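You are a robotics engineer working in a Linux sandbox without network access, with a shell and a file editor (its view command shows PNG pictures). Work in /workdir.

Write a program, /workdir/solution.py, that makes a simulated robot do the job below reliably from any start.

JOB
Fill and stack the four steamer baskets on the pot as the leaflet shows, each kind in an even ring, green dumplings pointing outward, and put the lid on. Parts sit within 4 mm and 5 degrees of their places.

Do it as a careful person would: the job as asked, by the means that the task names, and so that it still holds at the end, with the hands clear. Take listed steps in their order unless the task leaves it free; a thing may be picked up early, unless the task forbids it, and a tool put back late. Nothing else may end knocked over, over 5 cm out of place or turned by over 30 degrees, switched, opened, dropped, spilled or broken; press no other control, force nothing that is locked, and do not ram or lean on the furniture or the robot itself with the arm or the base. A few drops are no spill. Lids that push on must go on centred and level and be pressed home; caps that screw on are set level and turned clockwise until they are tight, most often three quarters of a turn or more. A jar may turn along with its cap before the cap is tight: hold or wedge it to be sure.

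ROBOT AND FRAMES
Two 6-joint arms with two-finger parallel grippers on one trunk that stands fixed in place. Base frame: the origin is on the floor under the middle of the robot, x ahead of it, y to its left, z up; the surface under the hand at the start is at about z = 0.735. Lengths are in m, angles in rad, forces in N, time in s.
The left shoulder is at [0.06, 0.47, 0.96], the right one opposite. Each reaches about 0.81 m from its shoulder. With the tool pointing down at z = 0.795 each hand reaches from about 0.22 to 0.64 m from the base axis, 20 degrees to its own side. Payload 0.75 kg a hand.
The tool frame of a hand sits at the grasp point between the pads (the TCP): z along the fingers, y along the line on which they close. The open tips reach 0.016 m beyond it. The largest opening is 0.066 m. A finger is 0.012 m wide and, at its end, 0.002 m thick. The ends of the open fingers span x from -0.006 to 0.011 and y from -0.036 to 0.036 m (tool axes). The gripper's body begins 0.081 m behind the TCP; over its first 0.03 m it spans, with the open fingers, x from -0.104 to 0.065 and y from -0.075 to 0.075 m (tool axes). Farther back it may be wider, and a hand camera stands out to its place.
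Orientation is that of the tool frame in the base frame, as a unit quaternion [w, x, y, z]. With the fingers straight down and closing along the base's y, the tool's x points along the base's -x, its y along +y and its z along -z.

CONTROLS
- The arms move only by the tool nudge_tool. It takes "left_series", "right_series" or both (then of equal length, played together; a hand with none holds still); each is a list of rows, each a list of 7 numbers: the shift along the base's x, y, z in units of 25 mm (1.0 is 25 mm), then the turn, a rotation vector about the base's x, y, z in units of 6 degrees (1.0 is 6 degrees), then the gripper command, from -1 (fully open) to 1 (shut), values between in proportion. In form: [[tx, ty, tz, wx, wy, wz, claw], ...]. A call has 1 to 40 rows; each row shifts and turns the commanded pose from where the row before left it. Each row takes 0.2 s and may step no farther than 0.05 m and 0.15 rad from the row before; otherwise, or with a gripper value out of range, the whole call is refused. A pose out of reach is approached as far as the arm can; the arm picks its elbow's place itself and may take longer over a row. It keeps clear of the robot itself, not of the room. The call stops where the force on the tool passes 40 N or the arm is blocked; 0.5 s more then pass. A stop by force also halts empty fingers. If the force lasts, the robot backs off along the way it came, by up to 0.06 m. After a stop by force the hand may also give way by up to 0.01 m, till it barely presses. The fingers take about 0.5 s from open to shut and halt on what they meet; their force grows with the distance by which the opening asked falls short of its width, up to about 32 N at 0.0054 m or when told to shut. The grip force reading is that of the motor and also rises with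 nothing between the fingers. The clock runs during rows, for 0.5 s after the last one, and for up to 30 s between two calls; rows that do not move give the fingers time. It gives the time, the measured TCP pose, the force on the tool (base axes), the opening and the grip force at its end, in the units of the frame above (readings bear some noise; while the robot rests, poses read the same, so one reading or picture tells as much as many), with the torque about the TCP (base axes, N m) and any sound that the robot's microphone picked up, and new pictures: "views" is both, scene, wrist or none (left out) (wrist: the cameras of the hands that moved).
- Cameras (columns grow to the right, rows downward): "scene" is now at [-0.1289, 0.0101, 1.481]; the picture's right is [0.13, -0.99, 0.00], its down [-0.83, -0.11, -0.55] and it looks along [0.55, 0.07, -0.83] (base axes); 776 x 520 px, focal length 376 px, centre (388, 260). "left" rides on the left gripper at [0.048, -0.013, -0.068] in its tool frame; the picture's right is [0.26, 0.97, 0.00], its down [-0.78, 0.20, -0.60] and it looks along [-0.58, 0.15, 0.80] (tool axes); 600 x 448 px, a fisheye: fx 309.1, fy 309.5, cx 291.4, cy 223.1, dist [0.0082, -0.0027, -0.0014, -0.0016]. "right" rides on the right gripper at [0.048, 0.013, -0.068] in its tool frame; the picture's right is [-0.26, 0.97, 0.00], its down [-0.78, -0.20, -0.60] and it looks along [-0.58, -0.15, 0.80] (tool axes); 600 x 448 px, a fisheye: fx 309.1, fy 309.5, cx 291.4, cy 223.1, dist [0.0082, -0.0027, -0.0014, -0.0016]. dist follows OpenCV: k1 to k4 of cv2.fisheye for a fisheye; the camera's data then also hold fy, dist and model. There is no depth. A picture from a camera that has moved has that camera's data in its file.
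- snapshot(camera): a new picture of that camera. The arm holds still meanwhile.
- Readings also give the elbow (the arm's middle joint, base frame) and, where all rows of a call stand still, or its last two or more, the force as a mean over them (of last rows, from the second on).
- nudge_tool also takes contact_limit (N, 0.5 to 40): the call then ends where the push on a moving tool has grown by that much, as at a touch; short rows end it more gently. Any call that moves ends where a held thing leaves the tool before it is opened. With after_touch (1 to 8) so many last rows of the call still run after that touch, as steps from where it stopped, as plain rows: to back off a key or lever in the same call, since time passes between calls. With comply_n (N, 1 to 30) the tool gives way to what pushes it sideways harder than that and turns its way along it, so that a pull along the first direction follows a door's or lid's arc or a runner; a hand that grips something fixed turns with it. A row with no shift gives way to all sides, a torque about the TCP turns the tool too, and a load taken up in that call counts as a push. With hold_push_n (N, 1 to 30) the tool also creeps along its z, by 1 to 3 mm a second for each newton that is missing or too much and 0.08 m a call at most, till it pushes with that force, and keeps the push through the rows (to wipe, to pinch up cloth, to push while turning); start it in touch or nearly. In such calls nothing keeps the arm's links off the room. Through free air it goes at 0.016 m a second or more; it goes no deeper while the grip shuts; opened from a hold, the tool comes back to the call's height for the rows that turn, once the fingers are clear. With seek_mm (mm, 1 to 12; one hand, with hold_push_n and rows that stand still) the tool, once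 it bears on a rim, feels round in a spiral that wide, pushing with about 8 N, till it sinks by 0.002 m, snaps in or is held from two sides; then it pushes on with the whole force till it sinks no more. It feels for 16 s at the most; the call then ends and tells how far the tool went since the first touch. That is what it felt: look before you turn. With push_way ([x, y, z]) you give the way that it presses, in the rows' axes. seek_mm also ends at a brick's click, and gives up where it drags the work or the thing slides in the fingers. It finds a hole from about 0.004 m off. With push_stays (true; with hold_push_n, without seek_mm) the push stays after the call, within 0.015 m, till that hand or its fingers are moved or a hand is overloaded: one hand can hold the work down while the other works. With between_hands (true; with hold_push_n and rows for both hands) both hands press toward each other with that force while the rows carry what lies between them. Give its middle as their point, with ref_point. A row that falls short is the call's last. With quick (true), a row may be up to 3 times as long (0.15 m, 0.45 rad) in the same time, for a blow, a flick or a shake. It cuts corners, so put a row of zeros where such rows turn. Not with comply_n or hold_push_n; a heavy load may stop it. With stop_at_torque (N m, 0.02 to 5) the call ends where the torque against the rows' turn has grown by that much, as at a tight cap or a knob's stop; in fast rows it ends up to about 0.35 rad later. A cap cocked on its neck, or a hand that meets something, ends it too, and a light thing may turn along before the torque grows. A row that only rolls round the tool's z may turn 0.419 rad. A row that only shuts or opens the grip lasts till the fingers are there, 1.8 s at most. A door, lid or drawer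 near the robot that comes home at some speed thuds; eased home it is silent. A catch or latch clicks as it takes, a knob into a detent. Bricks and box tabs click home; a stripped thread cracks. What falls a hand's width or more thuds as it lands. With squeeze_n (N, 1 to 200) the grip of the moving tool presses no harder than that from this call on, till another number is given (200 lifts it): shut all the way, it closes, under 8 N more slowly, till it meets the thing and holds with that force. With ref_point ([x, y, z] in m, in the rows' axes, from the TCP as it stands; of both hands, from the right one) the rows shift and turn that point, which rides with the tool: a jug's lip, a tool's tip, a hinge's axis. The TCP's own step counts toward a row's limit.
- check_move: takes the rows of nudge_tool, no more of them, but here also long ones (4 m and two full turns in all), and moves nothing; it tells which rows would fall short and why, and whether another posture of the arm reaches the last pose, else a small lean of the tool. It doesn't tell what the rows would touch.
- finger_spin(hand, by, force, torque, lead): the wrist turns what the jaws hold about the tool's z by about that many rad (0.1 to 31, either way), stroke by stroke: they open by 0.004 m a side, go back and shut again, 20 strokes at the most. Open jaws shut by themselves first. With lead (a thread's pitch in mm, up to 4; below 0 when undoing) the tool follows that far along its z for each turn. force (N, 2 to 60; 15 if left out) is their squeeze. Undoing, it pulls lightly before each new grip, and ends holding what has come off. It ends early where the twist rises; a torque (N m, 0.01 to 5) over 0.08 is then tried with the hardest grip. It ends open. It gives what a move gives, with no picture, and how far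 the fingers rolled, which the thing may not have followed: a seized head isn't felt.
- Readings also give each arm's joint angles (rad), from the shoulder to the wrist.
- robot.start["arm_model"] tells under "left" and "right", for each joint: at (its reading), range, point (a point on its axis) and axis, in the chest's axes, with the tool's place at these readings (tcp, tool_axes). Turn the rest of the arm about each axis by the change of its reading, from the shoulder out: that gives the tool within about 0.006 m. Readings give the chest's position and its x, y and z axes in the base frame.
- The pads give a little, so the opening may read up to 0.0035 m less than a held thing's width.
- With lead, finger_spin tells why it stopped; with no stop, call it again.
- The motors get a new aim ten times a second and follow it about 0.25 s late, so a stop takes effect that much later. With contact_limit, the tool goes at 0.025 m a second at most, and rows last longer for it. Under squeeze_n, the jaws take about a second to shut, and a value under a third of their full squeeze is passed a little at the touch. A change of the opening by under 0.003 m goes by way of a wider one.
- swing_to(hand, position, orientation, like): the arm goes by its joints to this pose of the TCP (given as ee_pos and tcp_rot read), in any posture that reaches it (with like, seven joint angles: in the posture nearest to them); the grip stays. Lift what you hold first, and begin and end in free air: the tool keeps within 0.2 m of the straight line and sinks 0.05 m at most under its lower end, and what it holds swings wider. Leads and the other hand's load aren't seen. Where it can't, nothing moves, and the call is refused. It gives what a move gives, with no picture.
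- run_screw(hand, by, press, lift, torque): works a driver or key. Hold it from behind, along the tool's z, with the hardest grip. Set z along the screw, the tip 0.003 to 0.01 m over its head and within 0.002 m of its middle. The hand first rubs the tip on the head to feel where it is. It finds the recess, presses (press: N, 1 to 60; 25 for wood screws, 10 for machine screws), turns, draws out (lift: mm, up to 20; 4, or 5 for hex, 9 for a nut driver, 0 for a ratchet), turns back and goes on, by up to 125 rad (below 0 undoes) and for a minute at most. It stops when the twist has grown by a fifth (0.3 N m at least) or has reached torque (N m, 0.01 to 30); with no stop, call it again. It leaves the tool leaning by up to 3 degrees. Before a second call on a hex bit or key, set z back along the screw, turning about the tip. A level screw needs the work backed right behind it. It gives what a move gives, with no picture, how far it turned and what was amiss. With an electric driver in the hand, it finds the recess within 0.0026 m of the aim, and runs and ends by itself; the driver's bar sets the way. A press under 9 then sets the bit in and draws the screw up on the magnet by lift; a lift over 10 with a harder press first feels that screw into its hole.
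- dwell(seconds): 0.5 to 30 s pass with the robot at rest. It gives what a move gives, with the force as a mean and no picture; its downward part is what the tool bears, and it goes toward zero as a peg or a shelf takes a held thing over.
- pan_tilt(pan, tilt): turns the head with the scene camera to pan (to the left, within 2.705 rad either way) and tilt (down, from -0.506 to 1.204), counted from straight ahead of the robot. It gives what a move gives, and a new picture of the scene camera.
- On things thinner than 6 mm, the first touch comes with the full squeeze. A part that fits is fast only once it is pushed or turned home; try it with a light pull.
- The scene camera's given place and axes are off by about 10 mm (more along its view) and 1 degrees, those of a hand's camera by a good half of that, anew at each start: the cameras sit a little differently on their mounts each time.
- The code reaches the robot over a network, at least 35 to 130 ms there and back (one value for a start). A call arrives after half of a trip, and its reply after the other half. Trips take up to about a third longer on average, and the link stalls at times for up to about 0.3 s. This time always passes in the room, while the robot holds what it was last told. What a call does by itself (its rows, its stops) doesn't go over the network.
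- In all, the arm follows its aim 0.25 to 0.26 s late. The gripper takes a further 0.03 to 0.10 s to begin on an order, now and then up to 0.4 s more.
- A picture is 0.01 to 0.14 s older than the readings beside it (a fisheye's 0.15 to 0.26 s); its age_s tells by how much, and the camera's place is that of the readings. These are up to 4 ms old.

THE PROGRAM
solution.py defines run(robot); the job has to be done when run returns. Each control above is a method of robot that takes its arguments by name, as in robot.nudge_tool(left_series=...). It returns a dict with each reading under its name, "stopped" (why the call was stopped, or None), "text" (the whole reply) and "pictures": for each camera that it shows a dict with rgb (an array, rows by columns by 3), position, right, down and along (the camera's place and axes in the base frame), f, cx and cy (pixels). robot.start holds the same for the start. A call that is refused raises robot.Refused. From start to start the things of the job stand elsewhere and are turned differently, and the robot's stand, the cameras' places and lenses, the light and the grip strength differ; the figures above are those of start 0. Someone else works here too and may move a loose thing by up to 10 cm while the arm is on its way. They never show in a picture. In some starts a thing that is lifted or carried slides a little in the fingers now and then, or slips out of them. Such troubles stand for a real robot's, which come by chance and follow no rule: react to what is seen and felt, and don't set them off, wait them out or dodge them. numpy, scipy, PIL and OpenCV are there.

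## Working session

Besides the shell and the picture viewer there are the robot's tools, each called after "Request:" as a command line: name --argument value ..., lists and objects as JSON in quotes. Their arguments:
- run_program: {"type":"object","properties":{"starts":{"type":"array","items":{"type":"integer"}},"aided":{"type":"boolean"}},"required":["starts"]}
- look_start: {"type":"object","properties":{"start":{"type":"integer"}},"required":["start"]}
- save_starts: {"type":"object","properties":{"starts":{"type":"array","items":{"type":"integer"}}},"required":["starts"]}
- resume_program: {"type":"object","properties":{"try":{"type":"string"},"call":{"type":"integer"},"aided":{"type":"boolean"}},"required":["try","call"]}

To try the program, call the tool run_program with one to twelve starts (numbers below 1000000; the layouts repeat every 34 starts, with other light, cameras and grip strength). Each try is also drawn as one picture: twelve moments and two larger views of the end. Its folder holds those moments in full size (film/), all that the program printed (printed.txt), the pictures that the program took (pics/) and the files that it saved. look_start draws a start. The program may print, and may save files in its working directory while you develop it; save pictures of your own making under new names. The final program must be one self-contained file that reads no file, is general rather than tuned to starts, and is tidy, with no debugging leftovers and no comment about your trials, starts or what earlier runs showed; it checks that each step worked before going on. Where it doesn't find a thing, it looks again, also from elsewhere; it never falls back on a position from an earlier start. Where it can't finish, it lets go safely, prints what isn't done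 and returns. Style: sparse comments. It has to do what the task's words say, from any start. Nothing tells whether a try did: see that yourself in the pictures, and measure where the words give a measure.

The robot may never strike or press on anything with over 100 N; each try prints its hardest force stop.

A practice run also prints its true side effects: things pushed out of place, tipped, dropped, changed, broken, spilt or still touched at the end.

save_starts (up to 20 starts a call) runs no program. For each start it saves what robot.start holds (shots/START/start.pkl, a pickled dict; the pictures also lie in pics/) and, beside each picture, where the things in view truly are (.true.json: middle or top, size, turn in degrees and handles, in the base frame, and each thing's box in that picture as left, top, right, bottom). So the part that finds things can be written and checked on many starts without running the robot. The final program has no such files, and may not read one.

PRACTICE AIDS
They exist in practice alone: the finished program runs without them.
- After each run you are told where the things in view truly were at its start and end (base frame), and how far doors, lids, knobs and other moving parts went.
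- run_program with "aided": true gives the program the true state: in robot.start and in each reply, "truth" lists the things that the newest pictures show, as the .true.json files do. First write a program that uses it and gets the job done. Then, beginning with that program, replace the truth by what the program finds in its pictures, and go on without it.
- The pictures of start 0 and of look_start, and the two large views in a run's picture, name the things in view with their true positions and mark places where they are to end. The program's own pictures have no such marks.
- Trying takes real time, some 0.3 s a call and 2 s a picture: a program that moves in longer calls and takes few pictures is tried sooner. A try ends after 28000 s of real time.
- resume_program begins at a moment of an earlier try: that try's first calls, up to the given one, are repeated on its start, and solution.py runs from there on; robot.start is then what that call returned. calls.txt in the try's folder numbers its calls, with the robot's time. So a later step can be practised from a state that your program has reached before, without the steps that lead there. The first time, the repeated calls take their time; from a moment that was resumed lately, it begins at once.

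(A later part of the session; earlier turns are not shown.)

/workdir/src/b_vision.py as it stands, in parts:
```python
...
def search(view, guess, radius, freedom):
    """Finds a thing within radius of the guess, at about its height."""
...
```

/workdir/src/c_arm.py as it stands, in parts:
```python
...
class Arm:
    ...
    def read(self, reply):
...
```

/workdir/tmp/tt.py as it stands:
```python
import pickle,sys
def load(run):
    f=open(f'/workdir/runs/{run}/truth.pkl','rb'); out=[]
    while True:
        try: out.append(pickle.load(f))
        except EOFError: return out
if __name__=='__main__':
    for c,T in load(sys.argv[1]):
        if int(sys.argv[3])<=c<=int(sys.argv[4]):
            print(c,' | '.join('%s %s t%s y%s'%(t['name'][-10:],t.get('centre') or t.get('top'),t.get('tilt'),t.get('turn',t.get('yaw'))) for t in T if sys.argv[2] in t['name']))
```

```bash
cd /workdir; cat src/b_vision.py
```

```text
# ---------------------------------------------------------------- shapes

def lathe(profile):
    """Points on a round body, from (radius, height) pairs in mm."""
    return np.vstack([r * compass(36) + z * UP for r, z in profile]) / 1000


def dumpling_points():
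    layers = [(13, 7, 0), (23.8, 12.8, 3), (25.3, 13.6, 7), (23.5, 12.8, 11), (21.7, 10.8, 15), (18.2, 8.5, 19)]
    body = [compass(36) * [length, width, 0] + z * UP for length, width, z in layers]
    crest = [(x * end, y, z) for x, z in ((8, 27.5), (15, 24.6), (20.6, 19.9)) for y in (-1.5, 1.5) for end in (-1, 1)]
    return np.vstack(body + crest) / 1000


@dataclass
class Food:
    count: int
    ring: float  # radius of the ring in the leaflet
    width: float
    points: np.ndarray
    colours: list  # weights on log RGB that are high on this kind and low around it
    signs: list  # weights on lightness, redness, yellowness and 1 that are all positive on this kind


FOOD = {
    "bun": Food(3, 0.0390, 0.045,
                lathe([(16, 0), (21.3, 3), (22.6, 8), (22.6, 13), (21.6, 19), (18.2, 25), (11.6, 30), (4, 33)]),
                [(0.8, 0.4, -0.2), (-1, 0, 1.2)], [(1, 0, 0, -0.05), (0, 0, -2, 0.75), (0, -2, 0, 0.6)]),
    "cone": Food(4, 0.0418, 0.0385,
                 lathe([(16.8, 0), (18.7, 2), (19.2, 6), (18.6, 12), (16.4, 19), (13, 26), (9.2, 31), (2, 34)]),
                 [(-0.8, 1.2, -0.4)], [(0, 0, 1, -0.6), (0, 3, 0, 0)]),
    "dumpling": Food(4, 0.0397, 0.027, dumpling_points(), [(-1, 1.25, -0.25)], [(0, -2, 0, 0), (0, 0, 1, -0.15)]),
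    "purse": Food(4, 0.0418, 0.034,
                  lathe([(12, 0), (16.1, 3), (17.1, 8), (16.5, 14), (15.5, 22), (17.1, 29.3), (8, 31)]),
                  [(0.8, -1.4, 0.6)], [(0, 1, -0.8, 0)]),
}
LIGHT = [(1 / 3, 1 / 3, 1 / 3)]
COLOURS = {"basket": [(1.0, 0.35, -0.35)], "lid": [(1.7, 0.6, -0.6)], "pot": LIGHT + [(-0.25, -0.25, -0.25)]}
# circles as (radius, height over the top edge, +1 if the lighter side is within)
CIRCLES = {
    "basket": [(0.0800, 0.0005, 1), (0.0720, -0.0005, -1)],
    "pot": [(0.0818, 0, 1), (0.0726, 0, -1)],
    "lid": [(0.0801, 0, 1)],
}
HEIGHT = {"basket": 0.055, "pot": 0.075, "lid": 0.022}
LID_SEAM = [(0.0724, 0, 1), (0.0741, 0, -1)]  # a thin dark line
KNOB_TOP = 0.031
KNOB = lathe([(12.4, 20), (13.2, 25), (11.5, 28)])
FLOOR = 0.043  # below a basket's rim
FOOT = 0.007  # how far a basket sinks into the one below

# corners of a finger in the tool frame, y counted outward from half the opening
FINGER_TIP = np.array([(7.5, -.4, 16), (7.5, 1.1, 16), (-2.3, -.5, 16), (18.7, 23.8, -38.5), (-27.2, 6.2, -56)]) / 1000
FINGER_PARTS = [
    np.vstack([FINGER_TIP, np.array([(17, 5, -38), (-15, 22, -40)]) / 1000]),
    np.array([(x, y, z) for x, z in ((18, -38), (25, -44), (28, -52), (24, -64), (24, -75), (-21, -75), (-20, -56))
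              for y in (4.5, 26.5)]) / 1000,
]


def silhouette(points, eye):
    middle = points.mean(0)
    ray = unit(middle - eye)
    across = unit(np.cross(ray, [0.3, 0.5, 0.8]))
    flat = (points - eye) @ np.array([across, np.cross(ray, across), ray]).T
    flat = 1000 * flat[:, :2] / flat[:, 2:]
    hull = cv2.convexHull(flat.astype(np.float32), returnPoints=False)[:, 0]
    hull = np.r_[hull, hull[0]]
    length = np.r_[0, np.cumsum(np.linalg.norm(np.diff(flat[hull], axis=0), axis=1))]
    stations = np.arange(64) * length[-1] / 64
    edge = np.stack([np.interp(stations, length, axis) for axis in points[hull].T], 1)
    return edge, unit(np.roll(edge, 1, 0) - np.roll(edge, -1, 0)), unit(edge - middle)


@dataclass(eq=False)
class Thing:
    """p is the middle of the foot for food and of the top edge for a vessel."""
    kind: str
    p: np.ndarray
    R: np.ndarray = field(default_factory=lambda: np.eye(3))

    @property
    def yaw(self):
        return bearing(self.R[:, 0])

    @property
    def tilt(self):
        return np.arccos(np.clip(self.R[2, 2], -1, 1))

    @property
    def colours(self):
        return FOOD[self.kind].colours if self.kind in FOOD else COLOURS[self.kind]

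    def moved(self, p, R):
        return Thing(self.kind, p + R @ self.p, R @ self.R)

    def seen_from(self, p, R):
        return Thing(self.kind, R.T @ (self.p - p), R.T @ self.R)

    def body(self):
        """Points on its surface."""
        if self.kind in FOOD:
            return FOOD[self.kind].points @ self.R.T + self.p
        return lathe([(80, 0), (80, -1000 * HEIGHT[self.kind]), (40, -1000 * HEIGHT[self.kind])]) @ self.R.T + self.p

    def outline(self, eye, fine=False):
        """Points and tangents of the edges seen from eye, with the direction to their darker side."""
        if self.kind in FOOD:
            return silhouette(self.body(), eye)
        near_lid = self.kind == "lid" and np.linalg.norm(eye - self.p) < 0.3
        out = compass(90) @ self.R.T
        parts = [(self.p + r * out + z * self.R[:, 2], np.cross(self.R[:, 2], out), sign * out)
                 for r, z, sign in CIRCLES[self.kind] + (LID_SEAM if near_lid and fine else [])]
        if near_lid and not fine:
            edge, tangents, outward = silhouette(KNOB @ self.R.T + self.p, eye)
            parts.append((edge, tangents, -outward))
        return [np.vstack(part) for part in zip(*parts)]


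# ---------------------------------------------------------------- pictures

def camera_axes(picture):
    return Rotation.from_matrix(np.array([picture["right"], picture["down"], picture["along"]]).T).as_matrix()


def sample(image, uv):
    flat = uv.reshape(-1, uv.shape[-2], 2).astype(np.float32)
    values = cv2.remap(image, flat, None, cv2.INTER_LINEAR, borderMode=cv2.BORDER_REPLICATE)
    return values.reshape(uv.shape[:-1] + image.shape[2:])


class View:
    def __init__(self, picture, pose=None):
        self.rgb = picture["rgb"]
        self.eye, self.axes = pose or (np.array(picture["position"]), camera_axes(picture))
        self.focal = np.array([picture["f"], picture.get("fy", picture["f"])])
        self.centre = np.array([picture["cx"], picture["cy"]])
        self.fisheye = picture.get("dist")
        self.smooth = cv2.GaussianBlur(self.rgb.astype(np.float32), (0, 0), 0.8) + 10
        self.log = np.log(self.smooth)
        self.hidden = np.ones(self.rgb.shape[:2], np.float32)
        self.hidden[3:-3, 3:-3] = 0
        if self.fisheye is not None:
            v, u = np.indices(self.hidden.shape)
            self.hidden[np.hypot(u - self.centre[0], v - self.centre[1]) > 1.05 * self.focal[0]] = 1

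    def project(self, points):
        q = (points - self.eye) @ self.axes
        if self.fisheye is None:
            return self.centre + self.focal * q[..., :2] / np.maximum(q[..., 2:], 1e-3)
        angle = np.arctan2(np.hypot(q[..., 0], q[..., 1]), q[..., 2])
        angle = angle * np.polyval(np.r_[self.fisheye[::-1], 1], np.minimum(angle ** 2, 2))
        return self.centre + self.focal * unit(q[..., :2]) * angle[..., None]

    def hide(self, corners, margin=3):
        """Marks the picture of a convex body as hidden."""
        share = np.linspace(0, 1, 7)[:, None, None, None]
        pixels = self.project((corners[:, None] * share + corners * (1 - share)).reshape(-1, 3))
        hull = cv2.convexHull(np.clip(pixels, -2000, 2000).round().astype(np.int32))
        cv2.fillConvexPoly(self.hidden, hull, 1)
        cv2.polylines(self.hidden, [hull], True, 1, 2 * margin)

    def sees(self, points):
        return sample(self.hidden, self.project(points)) < 0.1

    def normals(self, points, tangents, outward, finest=0.0008):
        """Pixels of an outline, a step along its normal at each, and how many steps a shift of the point makes."""
        uv = self.project(points)
        slope = np.stack([self.project(points + step) - uv for step in 1e-5 * np.eye(3)], -1) / 1e-5
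        normal = unit(np.einsum("nij,nj->ni", slope, tangents))[:, ::-1] * [1, -1]
        gain = np.einsum("ni,nij->nj", normal, slope)
        sign = np.sign((gain * outward).sum(1))[:, None]
        step = np.maximum(1, finest * np.linalg.norm(gain, axis=1, keepdims=True))
        return uv, normal * sign * step, gain * sign / step

    def edges(self, uv, normal, colours, reach):
        """Offset in steps and weight of the best edge along each normal."""
        steps = np.arange(-reach - 1, reach + 1.1, 0.5)
        line = uv[:, None] + normal[:, None] * steps[:, None]
        profile = sample(self.smooth, line)
        profile = profile / profile.mean(1, keepdims=True) @ np.array(colours).T
        fall = (profile[:, :-2] - profile[:, 2:]).max(2)
        steps, rows = steps[1:-1], np.arange(len(uv))
        peak = (fall >= np.roll(fall, 1, 1)) & (fall >= np.roll(fall, -1, 1))
        merit = (np.minimum(fall, 0.15) + 0.2 * fall) * np.exp(-0.5 * (steps / reach) ** 2) * peak
        best = merit[:, 1:-1].argmax(1) + 1
        a, b, c = (fall[rows, best + k] for k in (-1, 0, 1))
        offset = steps[best] + 0.25 * np.clip((a - c) / np.minimum(a - 2 * b + c, -1e-6), -1, 1)
        visible = sample(self.hidden, np.stack([uv, uv + normal * offset[:, None]], 1)).max(1) < 0.1
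        return offset, np.clip((b - 0.01) / 0.05, 0, 1) * peak[rows, best] * visible, visible

    def contrast(self, things, shifts, gap):
        """How well the outline of each thing meets edges after each shift."""
        log = cv2.GaussianBlur(self.log, (0, 0), gap * 0.7)
        scores = []
        for thing in things:
            points, tangents, outward = (part[::2] for part in thing.outline(self.eye))
            normal = self.normals(points, tangents, outward, 0)[1] * gap
            uv = self.project(points + shifts[:, None])
            fall = ((sample(log, uv - normal) - sample(log, uv + normal)) @ np.array(thing.colours).T).max(2)
            seen = 1 - sample(self.hidden, uv)
            scores.append((np.tanh(fall / 0.2) * seen).sum(1) / np.maximum(seen.sum(1), 0.6 * len(points)))
        return np.array(scores)


@dataclass
class Fit:
    thing: Thing
    quality: float  # share of the visible outline that lies on an edge
    seen: float  # visible share of the outline
    spread: np.ndarray  # covariance of the shift and the turn

    @property
    def good(self):
        return self.quality > 0.55 and self.seen > 0.3


def refine(views, guess, freedom, reaches=(8, 5, 3, 2, 2)):
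    """Fits a thing's outline to the edges in the views; freedom is the spread of its shift and turn."""
    freedom = np.diag(freedom) if np.ndim(freedom) == 1 else freedom
    x = np.zeros(freedom.shape[1])
    thing = guess
    for reach in reaches:
        parts = []
        for view in views:
            points, tangents, outward = thing.outline(view.eye, reach <= 3)
            uv, normal, gain = view.normals(points, tangents, outward)
            parts.append((np.c_[gain, np.cross(points - thing.p, gain)] @ freedom,
                          *view.edges(uv, normal, thing.colours, reach)))
        J, offset, strength, visible = (np.concatenate(part) for part in zip(*parts))
        step = np.zeros(len(x))
        for scale in (1, 0.7, 0.5, 0.5, 0.5):
            weight = 0.5 * strength / (1 + ((offset - J @ step) / (scale * reach)) ** 2) ** 2
            H = (J.T * weight) @ J + np.eye(len(x))
            step = np.linalg.solve(H, (J.T * weight) @ offset - x)
        x = x + step
        change = freedom @ x
        thing = Thing(guess.kind, guess.p + change[:3], turn(change[3:]) @ guess.R)
    hits = (strength * (np.abs(offset - J @ step) < 1.3)).sum()
    return Fit(thing, hits / max(visible.sum(), 1), visible.sum() * len(views) / len(visible),
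               freedom @ np.linalg.inv(H) @ freedom.T)


def resting(kind, height=0.001, tilt=0.0):
    return np.array([0.03, 0.03, height, tilt, tilt, 0.5 * (kind == "dumpling")])


def search(view, guess, radius, freedom):
    """Finds a thing within radius of the guess, at about its height."""
    scale = view.focal[0] / np.linalg.norm(guess.p - view.eye)
    pitch = max(0.002, 2.0 / scale, radius / 25)
    ticks = np.arange(-radius, radius + pitch / 2, pitch)
    shifts = np.array([(x, y, 0) for x in ticks for y in ticks if np.hypot(x, y) <= radius])
    yaws = np.arange(8) * np.pi / 8 if guess.kind == "dumpling" else [0]
    turned = [Thing(guess.kind, guess.p, turn(yaw * UP) @ guess.R) for yaw in yaws]
    scores = view.contrast(turned, shifts, np.clip(0.8 * pitch * scale, 1.5, 4))
    scores -= 0.1 * np.linalg.norm(shifts, axis=1) / radius
    fits = []
    for _ in range(3):
        k, best = np.unravel_index(scores.argmax(), scores.shape)
        fits.append(refine([view], Thing(guess.kind, guess.p + shifts[best], turned[k].R), freedom))
        if fits[-1].quality > 0.8 and fits[-1].good:
            break
        scores[:, np.linalg.norm(shifts - shifts[best], axis=1) < 3 * pitch] = -1
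    return max(fits, key=lambda fit: fit.quality * min(fit.seen, 0.6))


def finger(corners, side, width):
    return (corners + [0, width / 2, 0]) * [1, side, 1]


def finger_edges(width):
    inner, outer, back, knee, root = FINGER_TIP
    points, tangents, outward = [], [], []
    for side in (-1, 1):
        for a, b, shares, out in ((outer, knee, np.linspace(0.04, 0.7, 20), (1, 0.5, 0.5)),
                                  (inner, back, np.linspace(0.25, 0.75, 6), (0, -1, 1)),
                                  (back, root, np.linspace(0.04, 0.6, 20), (-1, -1, 0.3))):
            points.append(finger(a + (b - a) * shares[:, None], side, width))
            tangents.append(np.tile(unit(b - a) * [1, side, 1], (len(shares), 1)))
            outward.append(np.tile(np.array(out) * [1, side, 1], (len(shares), 1)))
    return np.vstack(points), np.vstack(tangents), np.vstack(outward)


def locate_eye(pictures, eye, axes, width):
    """Where a hand's camera sits in the tool frame, from the dark fingers that are the same in all pictures."""
    brightest = np.max([picture["rgb"] for picture in pictures], 0)
    view = View(dict(pictures[0], rgb=brightest), (eye, axes))
    points, tangents, outward = finger_edges(width)
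    normal = view.normals(points, tangents, outward, 0)[1]
    light = cv2.GaussianBlur(view.log.mean(2), (0, 0), 2)
    ticks = np.arange(-0.022, 0.0221, 0.002)
    shifts = np.stack(np.meshgrid(ticks, ticks, ticks), -1).reshape(-1, 3)
    uv = view.project(points - shifts[:, None])
    score = np.tanh(2 * (sample(light, uv + 5 * normal) - sample(light, uv - 5 * normal))).sum(1)
    view.eye = eye + shifts[score.argmax()]
    twist, stiffness = np.zeros(3), 150
    for reach in (8, 6, 4, 2, 2):
        uv, normal, gain = view.normals(points, tangents, outward, 0)
        offset, weight, _ = view.edges(uv, normal, -np.array(LIGHT), reach)
        root = np.sqrt(weight / (1 + (offset / reach * 2) ** 2))
        J = -np.c_[gain, np.cross(points - view.eye, gain)] * root[:, None]
        step = np.linalg.lstsq(np.vstack([J, stiffness * np.eye(6)[3:]]), np.r_[offset * root, -stiffness * twist],
                               rcond=None)[0]
        twist += step[3:]
        view.eye, view.axes = view.eye + step[:3], turn(twist) @ axes
    return view.eye, view.axes, np.mean(weight * (np.abs(offset) < 1.5))


# ---------------------------------------------------------------- finding things

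CELL = 0.0025
GRID = np.stack(np.meshgrid(np.arange(0.15, 0.85, CELL), np.arange(-0.6, 0.8, CELL), [0.0], indexing="ij"), -1)[:, :, 0]
WARMTH = np.array([1, 0, -1.0])
RIM_OVER_MAT = np.array([0.5, 0.29, -0.1])


def cells_near(p, radius):
    return np.hypot(GRID[..., 0] - p[0], GRID[..., 1] - p[1]) < radius


def from_above(view, z):
    uv = view.project(GRID + z * UP)
    return sample(view.log, uv), 1 - sample(view.hidden, uv)


def ring_scores(view, kind, z):
    """For each cell, how well a level vessel with its top edge at z fits there."""
    log, seen = from_above(view, z)
    image = (log @ np.array(Thing(kind, UP).colours[0])).astype(np.float32)
    slope = np.stack(np.gradient(image), -1)
    slope *= (seen / np.sqrt((slope ** 2).sum(2) + 0.03 ** 2))[..., None]
    offsets = np.stack(np.indices((81, 81)), -1) * CELL - 40 * CELL
    radius = np.linalg.norm(offsets, axis=2)
    band = sum(sign * np.exp(-0.5 * ((radius - r) / 0.0018) ** 2) for r, _, sign in CIRCLES[kind])
    kernel = -unit(offsets) * (band / np.abs(band).sum())[..., None]
    return sum(cv2.filter2D(slope[..., k], -1, kernel[..., k], borderType=cv2.BORDER_CONSTANT) for k in (0, 1))


def disc_colour(view, centre, inner, outer, percentile=50):
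    points = centre + np.linspace(inner, outer, 6)[:, None, None] * compass(24)
    seen = view.sees(points)
    return np.percentile(sample(view.log, view.project(points))[seen], percentile, 0) if seen.any() else np.full(3, np.nan)


def looks_right(view, vessel):
    """The pot isn't wooden, and only the lid has a dark knob."""
    inside, rim = disc_colour(view, vessel.p, 0.03, 0.065), disc_colour(view, vessel.p, 0.0745, 0.0775)
    knob = (inside - disc_colour(view, vessel.p + KNOB_TOP * UP, 0, 0.007, 75))[1] > 0.32
    return ((inside + rim) @ WARMTH > 0.6) != (vessel.kind == "pot") and knob == (vessel.kind == "lid")


def distinct(fits, spacing):
    """The things of the best fits that keep their distance from each other, the best first."""
    kept = []
    for fit in sorted(fits, key=lambda fit: -fit.quality * min(fit.seen, 0.7)):
        if all(apart(fit.thing.p, other.p) > spacing for other in kept):
            kept.append(fit.thing)
    return kept


def find_vessels(views, kind, z=None, least=0.6):
    z = MAT + HEIGHT[kind] if z is None else z
    fits = []
    for view in views:
        scores = ring_scores(view, kind, z)
        for _ in range(10):
            cell = np.unravel_index(scores.argmax(), scores.shape)
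            if scores[cell] < 0.15:
                break
            guess = Thing(kind, GRID[cell] + z * UP)
            scores[cells_near(GRID[cell], 0.04)] = 0
            fit = max(refine([view], guess, resting(kind, 0.008, 0.04), (3, 2, 2)),
                      refine([view], guess, resting(kind, 0.012, 0.12), (8, 6, 4, 3, 2, 2)), key=lambda f: f.quality)
            if fit.quality > least and fit.seen > 0.5 and abs(fit.thing.p[2] - z) < 0.03 and looks_right(view, fit.thing):
                fits.append(fit)
    return distinct(fits, 0.14)


def slat_angle(view, basket):
    """The direction of a basket's slats, and how clearly they show (0 to 1)."""
    ticks = np.arange(-0.045, 0.0451, 0.001)
    flat = np.stack(np.meshgrid(ticks, ticks, [-FLOOR], indexing="ij"), -1)[:, :, 0]
    points = flat @ basket.R.T + basket.p
    at_rim = points + (view.eye - points) * FLOOR / ((view.eye - basket.p) @ basket.R[:, 2] + FLOOR)
    plain = view.sees(points) & (np.linalg.norm(at_rim - basket.p, axis=2) < 0.068)
    dx, dy = np.gradient(cv2.GaussianBlur(sample(view.log, view.project(points))[..., 0], (0, 0), 1))
    squares = (dx + 1j * dy) ** 2 * cv2.erode(plain.astype(np.uint8), np.ones((5, 5)))
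    return basket.yaw + np.angle(squares.sum()) / 2 + np.pi / 2, abs(squares.sum()) / (np.abs(squares).sum() + 0.5)


def lacing(views, basket, yaw):
    """How much the outer wall looks laced at yaw and at a third of a turn either way."""
    total = 0.0
    for view in views:
        for angle in yaw + np.arange(3) * 2 * np.pi / 3:
            wall = basket.p + 0.08 * way(angle + np.radians(np.arange(-12, 12.1, 0.5)))
            wall = wall - np.linspace(0.008, 0.035, 10)[:, None, None] * UP
            if unit(view.eye - wall[5, 24]) @ way(angle) > 0.2 and view.sees(wall).all():
                shade = np.median(sample(view.log, view.project(wall))[..., 0], 0)
                dip = np.minimum(shade[:-10], shade[10:]) - shade[5:-5]
                total += np.clip(np.minimum(dip[:-16], dip[16:]).max(), 0, 0.1)
    return total


def handle_angle(view, pot):
    """The direction of the line through the pot's handles, and how clearly they show."""
    bar = [(0.094, y, -0.019) for y in np.linspace(-0.016, 0.016, 7)]
    legs = [(x, y, -0.019) for x in np.linspace(0.083, 0.091, 4) for y in (-0.021, 0.021)]
    handle = np.array(bar + legs)
    across = np.array([(0.005, 0, 0)] * len(bar) + [(0, 0.005, 0)] * len(legs))
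    yaws = np.radians(np.arange(0, 360, 0.5))
    turns = np.array([turn(yaw * UP).T for yaw in yaws])
    middle, a, b = (sample(view.log, view.project((handle + k * across) @ turns + pot.p)).mean(2) for k in (0, 1, -1))
    points = handle @ turns
    at_rim = points + (view.eye - pot.p - points) * 0.019 / (view.eye[2] - pot.p[2] + 0.019)
    plain = view.sees(points + pot.p) & (np.linalg.norm(at_rim, axis=2) > 0.084)
    dark = (np.tanh(5 * np.maximum(np.minimum(a, b) - middle, 0)) * plain).mean(1)
    score = dark + np.roll(dark, len(yaws) // 2)
    return yaws[score.argmax()], score.max()


@dataclass
class Field:
    """The part of the mat with the food, between the box at its right and the leaflet at its back."""
    front: float
    back: float
    right: float
    left: float  # of the leaflet

    @property
    def cells(self):
        x, y = GRID[..., 0], GRID[..., 1]
        return (x > self.front - 0.035) & ((x < self.back) | (y > self.left)) & (y > self.right - 0.015)


def find_field(view, lid, pot):
    log = from_above(view, MAT)[0]
    x, y = GRID[:, 0, 0], GRID[0, :, 1]
    rows, columns = (x > lid.p[0] - 0.04) & (x < pot.p[0]), (y < pot.p[1] - 0.14) & (y > pot.p[1] - 0.36)
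    off = log - np.median(log[rows][:, columns].reshape(-1, 3), 0)
    grey = np.abs(off - off.mean(2, keepdims=True)).max(2) < 0.1
    mat, paper = grey & (np.abs(off.mean(2)) < 0.42), grey & (off.mean(2) > 0.2)

    def edge(share, ticks):
        outside = np.convolve(share < 0.25, np.ones(3), "valid") == 3
        return ticks[outside.argmax() if outside.any() else -1]

    near, beside = x < x[rows].mean(), y < y[columns].mean()
    white = np.pad(paper[:, columns].mean(1), 30, mode="edge")
    rise = np.convolve(white, np.r_[np.linspace(0.3, 1, 30), 0, -np.linspace(1, 0.3, 30)], "valid")
    back = x[~near][rise[~near].argmax()]
    sheet = paper[(x > back) & (x < back + 0.15)].mean(0)
    return Field(edge(mat[near][:, columns].mean(1)[::-1], x[near][::-1]), back,
                 edge(mat[rows][:, beside].mean(0)[::-1], y[beside][::-1]), edge(sheet[~beside], y[~beside]))


def likeness(kind, off):
    """How much colours, counted from that of the mat, look like this kind of food."""
    traits = np.stack([off.mean(-1), off[..., 0] - off[..., 1], off[..., 1] - off[..., 2], np.ones(off.shape[:-1])], -1)
    return np.clip((traits @ np.array(FOOD[kind].signs).T).min(-1), -0.05, 0.5)


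def find_food(view, kind, allowed, z=MAT, ground=None):
    """The pieces of a kind that stand on the allowed cells at height z."""
    log, seen = from_above(view, z + 0.016)
    if not (allowed & (seen > 0.5)).any():
        return []
    level = likeness(kind, log - (np.median(log[allowed & (seen > 0.5)], 0) if ground is None else ground))
    level = cv2.GaussianBlur(np.nan_to_num(level * seen).astype(np.float32), (0, 0), 0.006 / CELL) * allowed
    fits = []
    for _ in range(FOOD[kind].count + 8):
        cell = np.unravel_index(level.argmax(), level.shape)
        if level[cell] < 0.14:
            break
        near = cells_near(GRID[cell], 0.03)
        middle = np.average(GRID[near], 0, np.maximum(level[near] - 0.7 * level[cell], 0))
        level[near] = 0
        fit = search(view, Thing(kind, middle + z * UP), 0.012, resting(kind, 0.01))
        if fit.good and allowed[cells_near(fit.thing.p, 0.008)].all():
            fits.append(fit)
    return distinct(fits, 0.02)
```

```bash
cd /workdir; cat runs/024_start0/printed.txt | cut -c1-900; echo; tail -n 5 runs/025_start0/printed.txt | cut -c1-700; echo; cat runs/032_start*/res.txt | cut -c1-400; cat runs/022_start0/printed.txt; for r in 020 021 023; do cat runs/${r}_start0/printed.txt | cut -c1-500| head -8; done
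```

```text
37 20.3:37.0/0.0/-1 17.2:37.0/0.0/2 16.1:37.0/0.1/2 15.1:37.0/0.1/2 14.1:37.0/0.1/2 13.3:37.0/0.1/3 12.9:37.0/0.1/1 11.8:37.0/0.7/2 11.1:37.0/0.3/1 10.0:37.0/0.1/2 9.3:37.0/0.1/2 9.3:37.0/0.2/2 8.5:37.2/1.6/4 8.1:37.4/1.2/3 7.8:37.4/1.1/3 4.7:36.7/0.1/2 BROKE
36 21.4:35.8/0.0/-0 16.6:35.8/0.6/4 16.3:36.0/1.0/5 15.9:36.3/1.2/7 15.8:36.3/1.7/7 14.0:36.7/3.1/6 13.6:36.7/2.6/6 13.1:36.7/2.7/6 12.5:36.7/3.6/6 11.1:37.0/4.0/8 10.3:37.0/3.9/7 9.3:37.2/4.6/8 8.9:37.4/5.5/8 8.4:37.4/5.3/9 3.6:38.5/0.1/1 BROKE
35 21.3:34.9/0.1/0 17.5:35.2/0.8/5 17.1:35.2/1.2/4 13.0:35.5/0.1/2 12.3:35.5/0.0/3 11.8:35.5/0.1/2 11.4:35.5/0.1/2 11.3:35.5/0.8/5 11.2:35.5/1.2/8 11.0:35.7/1.1/10 10.9:35.8/1.3/12 10.9:35.8/1.3/12 10.4:35.8/1.5/16 10.3:36.0/1.6/18 10.3:36.0/1.8/20 9.2:35.8/1.4/20 9.2:35.8/1.9/21 9.1:36.0/2.0/23 9.2:36.2/2.1/25 9.3:36.2/2.3/26 9.3:36.2/1.9/27 9.2:36.2/1.7/29 9.2:36.2/1.7/30 9.2:36.2/2.3/31 9.3:36.2/1.8/32 9.3:36.2/2.0/34 9.3:36.2/1.8/34 9.2:36.2/2.4/37 10.0:35.7/0.7/5 BROKE
34 19.1:33.6/0.0/-2 18.3:33.8/0.4/2 18.0:33.9/0.5/3 17.3:34.0/1.4/5 17.0:34.2/1.7/6 16.4:34.5/3.4/8 15.9:34.9/3.9/8 14.7:34.9/4.3/7 14.5:34.9/4.7/8 14.0:35.1/5.2/10 13.1:35.4/5.7/10 12.6:35.5/6.1/12 11.9:35.5/9.4/12 11.8:35.5/9.2/14 11.4:35.7/9.1/17 11.1:35.8/10.4/17 10.0:36.2/10.7/18 9.2:36.2/15.4/19 9.2:36.2/14.6/20 9.2:36.2/14.8/22 9.2:36.3/15.4/23 9.2:36.3/15.4/24 9.2:36.3/15.3/25 9.0:36.3/15.6/26 7.9:36.7/17.2/26 7.3:37.0/17.6/28 6.9:37.0/18.2/27 6.2:37.4/18.6/28 6.0:37.4/18.9/28 3.5:37.4/19.1/25 3.5:37.4/18.8/26 3.4:37.4/18.7/28 UP 10.6:37.4/18.6/1 11.7:37.4/18.6/-0 [[0.426, -0.376, 0.772]]

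caprev [('46.50', '52.50'), ('46.50', '52.50'), ('46.50', '52.50'), ('46.50', '52.50')]
37 18.3:37.5/0.1 17.4:37.5/0.1 14.7:37.5/0.1 16.6:37.5/0.0 12.9:37.5/0.1 14.5:37.5/0.1 9.2:37.5/0.0 13.2:37.5/0.1 7.8:37.0/1.7 UP 48.1:37.2/2.1[([0.396, -0.153, 0.804], 0)] 48.6:37.2/2.0[([0.396, -0.155, 0.805], 1)] DOWN 8.3:37.2/2.2
37 19.0:37.2/0.1 16.3:37.2/0.1 17.2:37.2/0.1 13.4:37.4/0.1 15.6:37.4/0.2 12.3:37.5/0.1 14.1:37.5/0.1 8.3:37.5/0.2 12.0:37.5/0.1 8.3:37.5/0.0 9.2:37.5/0.2 5.0:37.5/0.1 8.3:37.5/0.1 3.8:37.5/0.1 5.2:37.5/0.0 2.7:37.9/2.4 UP 41.7:37.2/0.0[] 40.5:37.2/0.0[] DOWN 6.3:37.2/0.1 cap 6.6:21.6/3.6 BROKE
37 17.2:36.6/0.1 16.4:36.6/0.0 15.8:36.7/0.4 16.9:36.7/0.1 13.1:36.7/0.3 14.8:36.7/0.1 11.0:36.7/0.2 12.1:36.9/0.0 9.4:37.0/0.4 10.1:37.0/0.0 5.9:37.5/1.7 UP 48.0:37.5/0.9[([0.421, -0.293, 0.806], 1)] 48.3:37.5/1.4[([0.42, -0.295, 0.806], 0)] DOWN 6.3:37.5/2.0 cap 6.2:37.5/1.3
37 17.4:37.5/0.0 16.4:37.5/0.2 16.9:37.5/0.2 14.1:37.5/0.0 15.9:37.5/0.0 11.7:37.5/0.0 13.5:37.5/0.0 10.8:36.9/1.2 UP 52.5:36.9/1.7[([0.42, -0.373, 0.806], 1)] 52.0:36.9/1.4[([0.419, -0.374, 0.805], 0)] DOWN 10.9:36.9/1.1 cap 9.8:20.8/5.3 BROKE

A [z20.5>18.3 n96 35.8/35.8/0.1 35.6/35.5/0.1] none [z19.5>19.4 n0 38.6/38.9/0.8] 35.7/0.0(1.9s) BROKE
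B [z18.9>18.9 n11 38.5/38.7/0.3 38.2/38.5/0.8] 37.6/0.1(2.6s) BROKE
C [z20.1>21.0 n35 37.5/37.6/0.2 37.3/37.6/0.6] 36.2/0.0(1.9s) BROKE
A [z19.8>18.8 n9 38.5/38.7/0.1 38.2/38.4/0.9] 35.2/0.0(1.7s) BROKE
B [z20.6>19.2 n31 37.8/37.8/0.3 37.5/37.8/0.9] 36.5/0.0(7.6s) BROKE
C [z21.1>21.8 n23 37.8/38.1/0.2 37.5/37.8/0.8] 36.8/0.1(1.7s) BROKE
A [z20.0>21.2 n18 38.4/38.5/0.3 38.0/38.3/1.0] 35.0/0.1(2.0s) BROKE
B [z21.8>25.2 n88 36.7/37.0/0.3 36.3/36.7/1.7] 34.8/0.0(2.9s) BROKE
C [z19.4>19.0 n24 38.4/38.5/0.1 37.9/38.1/0.6] 36.5/0.1(1.3s) BROKE
[(38.2, 2), (0, 2)] 39.0/0.1>23.7/1.9 BROKE
[(38.6, 2), (0, 2)] 38.7/1.2>38.7/1.1 39.1/0.4>31.9/1.2 (1.1 5.9 s) BROKE
[(38.3, 200), (0, 1)] 38.5/0.0>24.8/3.4 BROKE
t: 204.4
left_ee_pos: [0.3308, 0.5617, 1.1035]
left_tcp_rot: [0.003, 0.001, 1.0, -0.003]
left_force: [0.5, 0.0, 0.2]
left_mean force: [0.05, -0.03, -0.01]
left_wrist_torque: [-0.01, 0.0, 0.04]
left_gripper_width: 0.066
left_grip_force: 0.0
down:58.0/0.2 w42.0:42.0/0.1 ramp37.4:36.9/0.1 BROKE v43
down:58.9/0.3 shift14:58.9/0.1 shift-28:58.9/0.1 w50.0:49.9/0.1 shift4:49.9/0.1 w44.0:43.9/0.0 w40.0:40.0/0.1 w44.0:43.9/0.1 w39.0:39.0/0.0 w44.0:43.9/0.2 w38.5:39.0/0.3 w44.0:43.9/0.1 w38.0:38.4/1.3 w44.0:44.4/0.1 w37.5:37.4/0.1 BROKE v79
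down:58.0/0.1 w42.0:42.1/0.3 w38.7:38.5/0.8 w42.0:41.5/0.8 w38.3:38.7/0.0 w42.0:41.8/0.2 w37.9:38.2/1.8 w42.0:42.4/0.7 w37.5:38.1/2.3 w42.0:42.1/0.1 w37.1:39.8/1.3 BROKE v106
{'name': 'frozen yellow corn cone', 'centre': [0.42, -0.375, 0.764], 'size': [0.039, 0.039, 0.034], 'yaw': -3.0, 'tilt': 0, 'foot_top_z': [0.747, 0.781]}
```

```bash
cd /workdir; cat > tmp/chk.py <<'E'
import sys,glob,numpy as np
sys.path.insert(0,'/workdir/tmp')
from tt import load
K={'bun':(3,39.0),'cone':(4,41.8),'dumpling':(4,39.7),'purse':(4,41.8)}
for d in sorted(glob.glob('/workdir/runs/'+sys.argv[1])):
    L=load(d.split('/')[-1]); print(d.split('/')[-1]); pot=[t for c,T in L for t in T if 'pot' in t['name']][-1]
    if len(sys.argv)>2: print({t['name'] for c,T in L for t in T})
    for i,(k,(n,r)) in enumerate(K.items()):
        best=None; z=0.822+0.048*(i+1)
        for c,T in L:
            B=[t for t in T if 'basket' in t['name'] and abs(t['foot_top_z'][1]-z)<0.004 and np.hypot(*np.subtract(t['centre'],pot['centre'])[:2])<0.03]
            if not B: continue
            P=[t for t in T if (k in t['name'] or k=='purse' and 'siu' in t['name']) and abs(t['foot_top_z'][0]-(z-0.043))<0.004 and np.hypot(*np.subtract(t['centre'],B[0]['centre'])[:2])<0.07]
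            if P and (best is None or len(P)>=len(best[2])): best=c,B[0],P
        if not best: continue
        c,B,P=best; out=[]
        for p in P:
            v=1000*np.subtract(p['centre'],B['centre'])[:2]; A=np.radians(B['yaw']+90)+np.arange(n)*2*np.pi/n
            e=np.hypot(v[0]-r*np.cos(A),v[1]-r*np.sin(A)); j=e.argmin()
            out.append('%.1f'%e[j]+('/%d°'%((p['yaw']-np.degrees(A[j])+90)%180-90) if k=='dumpling' else '')+('t%d'%p['tilt'] if p['tilt']>1 else ''))
        print('  %s c%d off pot %s yaw %d (pot %d) tilt %d:'%(k,c,(1000*np.subtract(B['centre'],pot['centre'])[:2]).round(),B['yaw'],pot['yaw'],B['tilt']),' '.join(out))
E
python3 tmp/chk.py '030_start[02]' 1; python3 tmp/chk.py 030_start13;  grep -n -B12 -A6 '!! stopped' runs/029_start24/trace.txt | cut -c1-170 | head -40
```

```text
030_start0
{'grey parts board', 'red tea towel', 'woven steamer lid', 'bamboo box', 'steamer pot', 'frozen white bun', 'steamer leaflet', 'frozen yellow corn cone', 'frozen green dumpling', 'frozen pink rice purse', 'bamboo steamer basket'}
  bun c930 off pot [1. 1.] yaw -91 (pot -91) tilt 0: 0.1 1.0 2.4
  cone c1101 off pot [1. 0.] yaw -91 (pot -91) tilt 0: 1.4 0.3 1.2 0.8
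  dumpling c1267 off pot [ 0. -1.] yaw -92 (pot -91) tilt 0: 1.7/1° 0.8/0° 0.8/0° 0.5/0°
  purse c1278 off pot [0. 0.] yaw -92 (pot -91) tilt 0: 0.5 0.6 1.5 1.3
030_start2
{'grey parts board', 'red tea towel', 'woven steamer lid', 'bamboo box', 'steamer pot', 'frozen white bun', 'steamer leaflet', 'green napkin', 'frozen yellow corn cone', 'frozen green dumpling', 'frozen pink rice purse', 'bamboo steamer basket'}
  bun c856 off pot [ 1. -1.] yaw -93 (pot -91) tilt 0: 1.9 1.3 0.1
  cone c995 off pot [ 2. -1.] yaw -94 (pot -91) tilt 0: 1.9 0.3 0.7 0.7
  dumpling c1199 off pot [ 1. -1.] yaw -93 (pot -91) tilt 0: 0.4/-1° 0.4/-1° 0.4/-2° 1.0/-1°
  purse c1210 off pot [0. 0.] yaw -93 (pot -91) tilt 0: 1.3 0.9 0.9 0.3
030_start13
  bun c977 off pot [0. 1.] yaw -91 (pot -90) tilt 0: 0.7 0.9 0.4
  cone c1124 off pot [1. 2.] yaw -91 (pot -90) tilt 0: 1.5 0.8 1.1 0.8
  dumpling c1340 off pot [1. 2.] yaw -91 (pot -90) tilt 0: 0.8/0° 1.5/1° 0.8/0° 0.8/-1°
  purse c1351 off pot [2. 0.] yaw -90 (pot -90) tilt 0: 0.2 1.0 1.0 0.2
49-   112 c50       -> -1.8 76.6 -8.0 rot[-1.2 0.8 6.6] was 2.3 76.2 -9.6
50-   112 c50     EXC Mishap('there is no way to put the basket down')
51-   112 c50   EXC Mishap('there is no way to put the basket down')
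52-   112 c50 recover 
53-   115 c52   mv l n1 to 580.0 267.1 918.2 err[0.3 -0.0 -4.4] rot0.9 F[10 -3 -2] w6.3 q4,5,6[0.0 1.6 -1.5] calls1
54-   120 c54   mv l n1 to 330.0 560.0 1100.0 err[5.0 -45.9 10.3] rot12.2 F[-3 -26 -7] w12.5 q4,5,6[0.1 1.7 -0.4] calls1
55-   120 c54 move_vessel basket(384.6 218.3 802.4 y-52.6 t0.1) basket(666.4 242.8 801.6 y94.7 t0.2)
56-   120 c55   fit v55 basket q0.93 s1.00 d[0.2 -0.1 -0.4] t0.1
57-   120 c55   put_vessel basket(666.4 242.8 801.6 y94.7 t0.1) ..
58-   120 c55     EXC Mishap('there is no way to put the basket down')
59-   120 c55   EXC Mishap('there is no way to put the basket down')
60-   120 c55 recover 
61:   123 c57   !! stopped in row 6 (left hand): the held thing left the tool; the commanded pose is now the measured one | 
62-   123 c57   mv l n1 to 335.0 514.2 1170.6 err[-5.3 44.2 -0.1] rot12.7 F[-0 0 0] w0.0 q4,5,6[0.0 1.9 -0.3] calls1
63-   123 c57   EXC Mishap('the left arm was stopped in row 6 (left hand): the held thing left the tool; the commanded pose is now the measured one')
64-   123 c57 recover 
65-   124 c58   mv l n1 to 329.6 558.4 1230.5 err[0.0 0.0 -60.0] rot0.0 F[0 0 0] w0.0 q4,5,6[0.0 1.9 -0.3] calls0
66-   124 c58   EXC Mishap("a pose is out of the left arm's reach")
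67-   124 c58 recover 
```

View /workdir/runs/030_start2/film.png

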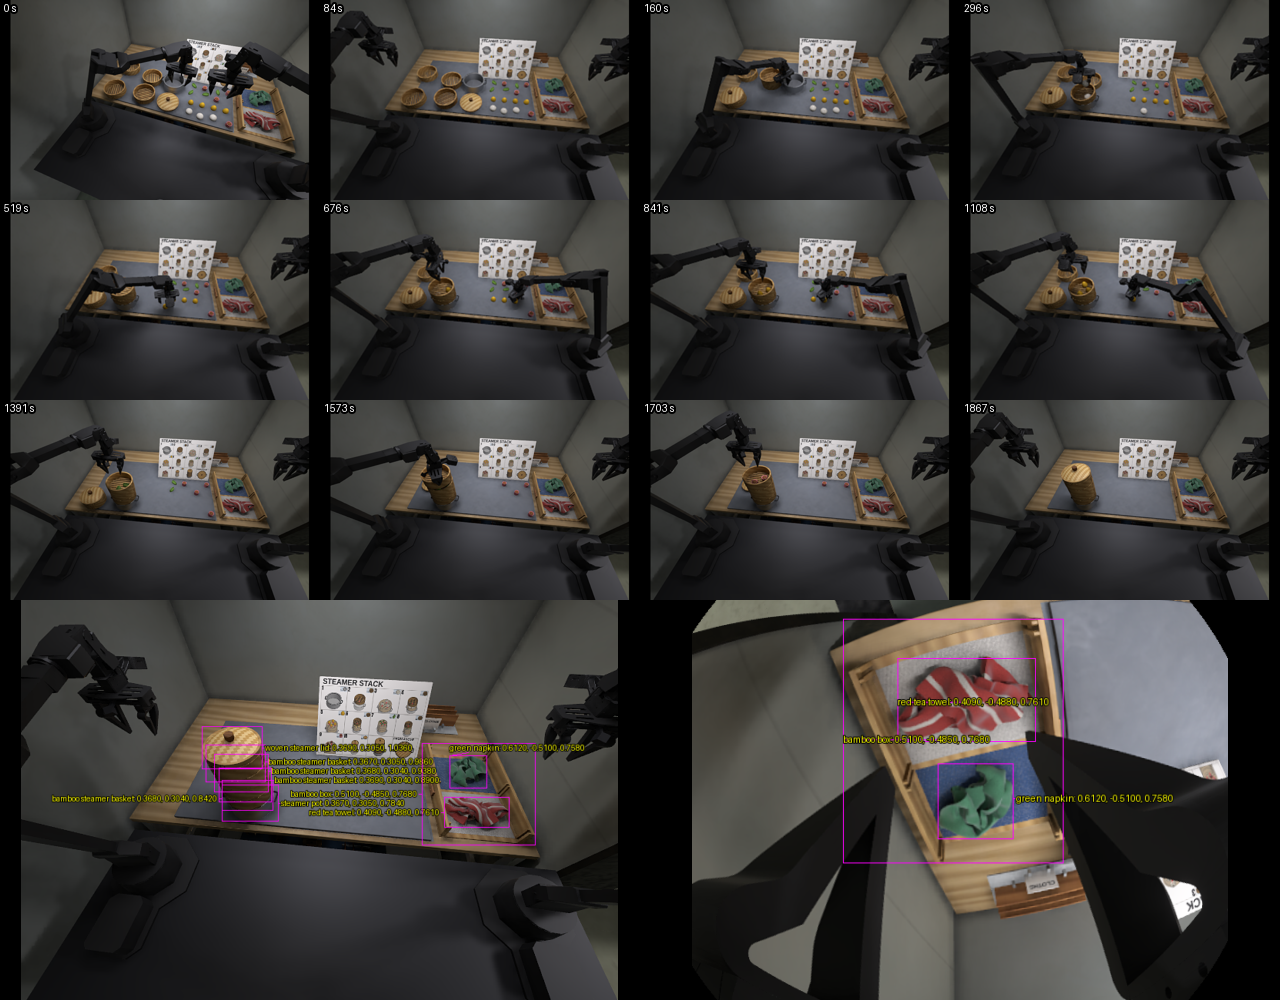

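```bash
cd /workdir; cat tmp/cn2.py | cut -c1-200; for s in 0 2 13 4; do python3 tmp/cn2.py 030_start$s; done 2>&1 | cut -c1-250; grep -A8 "pick r cone" runs/030_start2/trace.txt | head -30 | cut -c1-150
```

```text
import sys,re,glob
for d in sorted(glob.glob('/workdir/runs/'+sys.argv[1]+'_*')):
    L=open(d+'/trace.txt').read().split('\n')
    for i,l in enumerate(L):
        m=re.search(r'take l cone\((\S+) (\S+) (\S+)',l)
        if m:
            mv=[x for x in L[i-3:i] if ' mv ' in x][-1]; g=re.search(r'to (\S+) (\S+) (\S+) err\[(\S+) (\S+) (\S+)\]',mv); hz=float(g[3])+float(g[6])
            w=[x for x in L[i+1:i+40] if '-> width' in x or 'EXC' in x][0]
            if 'EXC' in w: continue
            lift=[x for x in L[i+1:i+40] if ' mv ' in x][0]
            ch=[x for x in L[i+1:i+50] if ' was ' in x or 'EXC' in x][0]
            print(d[-7:],l.split()[1],'pz %s'%m[3],'hand-p %.1f'%(hz-float(m[3])),w.split('->')[1],re.search(r'err\[.*?\]',lift)[0],ch[18:].strip()[:70])
   396 c229 pick r cone(424.8 -272.6 746.9 y0.0 t0.0)
   401 c230   mv r n1 to 426.2 -271.1 823.6 err[-3.3 -0.1 2.6] rot0.9 F[-4 -2 2] w61.6 q4,5,6[0.0 0.9 -0.3] calls1
   401 c231   fit v231 cone q1.00 s1.00 d[0.2 0.0 -0.3] t0.0
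   408 c234   mv r n2 to 426.4 -271.1 767.3 err[0.1 -0.6 -0.1] rot0.5 F[-0 0 -2] w59.6 q4,5,6[0.0 0.8 -0.3] calls3
   408 c234   take r cone(425.0 -272.5 746.6 y45.0 t0.0)
   416 c241     sq ask 38.85 w 38.7 f 0.1
   437 c259     sq ask 38.35 w 38.3 f 0.1
   444 c265     sq ask 37.95 w 37.8 f 0.1
   454 c273     sq ask 37.75 w 37.6 f 0.1
--
   608 c389 pick r cone(424.6 -192.5 746.9 y0.0 t0.0)
   612 c390   mv r n1 to 426.0 -191.1 823.6 err[-2.3 4.3 2.7] rot0.9 F[-5 -4 0] w58.1 q4,5,6[0.0 1.0 -0.1] calls1
   612 c391   fit v391 cone q1.00 s1.00 d[-0.1 -0.1 -0.2] t0.0
   616 c393   mv r n2 to 425.9 -191.2 767.4 err[0.1 -0.2 -1.2] rot0.5 F[1 0 -0] w58.1 q4,5,6[0.0 0.9 -0.1] calls2
   616 c393   take r cone(424.5 -192.6 746.7 y45.0 t0.0)
   619 c396     sq ask 39.05 w 38.9 f 0.1
   628 c404     sq ask 38.65 w 38.5 f 0.4
   639 c413     sq ask 38.35 w 38.5 f 0.8
   678 c444     sq ask 38.15 w 38.5 f 0.9
--
   798 c529 pick r cone(423.3 -112.1 746.9 y0.0 t0.0)
   803 c530   mv r n1 to 424.8 -110.7 823.6 err[-1.6 -0.3 -1.1] rot0.2 F[-6 -5 1] w58.3 q4,5,6[0.0 1.2 0.0] calls1
   803 c531   fit v531 cone q1.00 s1.00 d[0.7 -0.6 -0.1] t0.0
   805 c532   mv r n2 to 425.4 -111.3 767.5 err[-0.0 -0.4 -1.4] rot0.1 F[2 1 2] w58.3 q4,5,6[0.0 1.0 0.0] calls1
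   805 c532   take r cone(424.0 -112.7 746.8 y45.0 t0.0)
   822 c545     sq ask 38.85 w 38.7 f 0.1
   839 c558     sq ask 38.55 w 38.5 f 0.1
   846 c564     sq ask 38.35 w 38.3 f 0.0
   860 c575     sq ask 38.15 w 38.1 f 0.1
--
```

```bash
cd /workdir; python3 - <<'E'
import re,glob,numpy as np
for f in sorted(glob.glob('runs/030_start*/trace.txt')):
    L=open(f).read().split('\n'); out={}
    for i,l in enumerate(L):
        m=re.search(r'-> (\S+) (\S+) (\S+) rot\[(.*)\] was (\S+) (\S+) (\S+)',l)
        if m:
            a=np.array(m.group(1,2,3),float)-np.array(m.group(5,6,7),float)
            q=re.search(r'(\w+) q([\d.]+)',L[i-1])
            if q[1] not in('basket','lid'): out.setdefault(q[1],[]).append('%.1f,%.1f'%(a[0],a[2]))
    print(f.split('/')[1],' | '.join(k+' '+' '.join(v) for k,v in out.items()))
E
grep -h "EXC" runs/030_start{0,2,13,4,20,24,32}/trace.txt | sed 's/.*EXC//' | sort | uniq -c
```

```text
030_start0 bun 0.8,-0.3 0.7,-0.8 0.6,-0.1 | cone -0.1,0.1 -0.8,0.0 -0.3,2.1 0.1,0.4 | dumpling -0.2,0.5 -0.7,0.8 0.1,0.7 0.2,0.4 | purse -0.1,0.5 -0.2,0.2 0.1,0.8 0.0,3.3
030_start13 bun 0.5,-2.3 0.9,-1.8 0.3,-1.3 | cone 0.0,-1.6 0.9,-1.9 -0.2,-1.5 -0.3,-1.9 | dumpling 0.4,-1.6 -0.5,-0.7 0.6,-0.8 0.3,-0.7 | purse 0.8,-0.9 0.2,-1.1 1.3,-2.1 0.2,-1.3
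030_start2 bun 0.9,-2.3 0.7,-5.5 0.3,-2.3 | cone 2.2,-2.0 -0.6,-1.7 1.6,-2.0 1.0,-2.0 | dumpling 0.8,-1.9 0.3,-1.2 0.8,-2.2 0.6,-1.2 | purse -0.6,-1.4 0.5,-1.4 -1.1,-1.4 0.5,-1.6
030_start20 bun 0.8,-1.1 3.7,-3.2 0.5,-1.8 | cone 0.4,-1.4 0.9,-2.2 2.7,-1.6
030_start24 bun 0.7,-0.3 0.6,-2.9 0.8,-1.9
030_start32 bun 0.6,-1.1 1.2,-1.4 0.5,-0.9 | cone 3.2,1.8 -1.7,-0.8 1.9,0.4
030_start4 bun 1.2,-0.6 0.5,-0.7 0.6,-0.7
030_start9 
      2  Mishap("something is in the left hand's way")
      3  Mishap("the cone didn't come up")
      2  Mishap("the cone isn't where it was")
      2  Mishap("the pot isn't where it was")
      1  Mishap('the left arm has no clear way')
     14  Mishap('the left hand missed the cone')
      6  Mishap('the right hand missed the cone')
```

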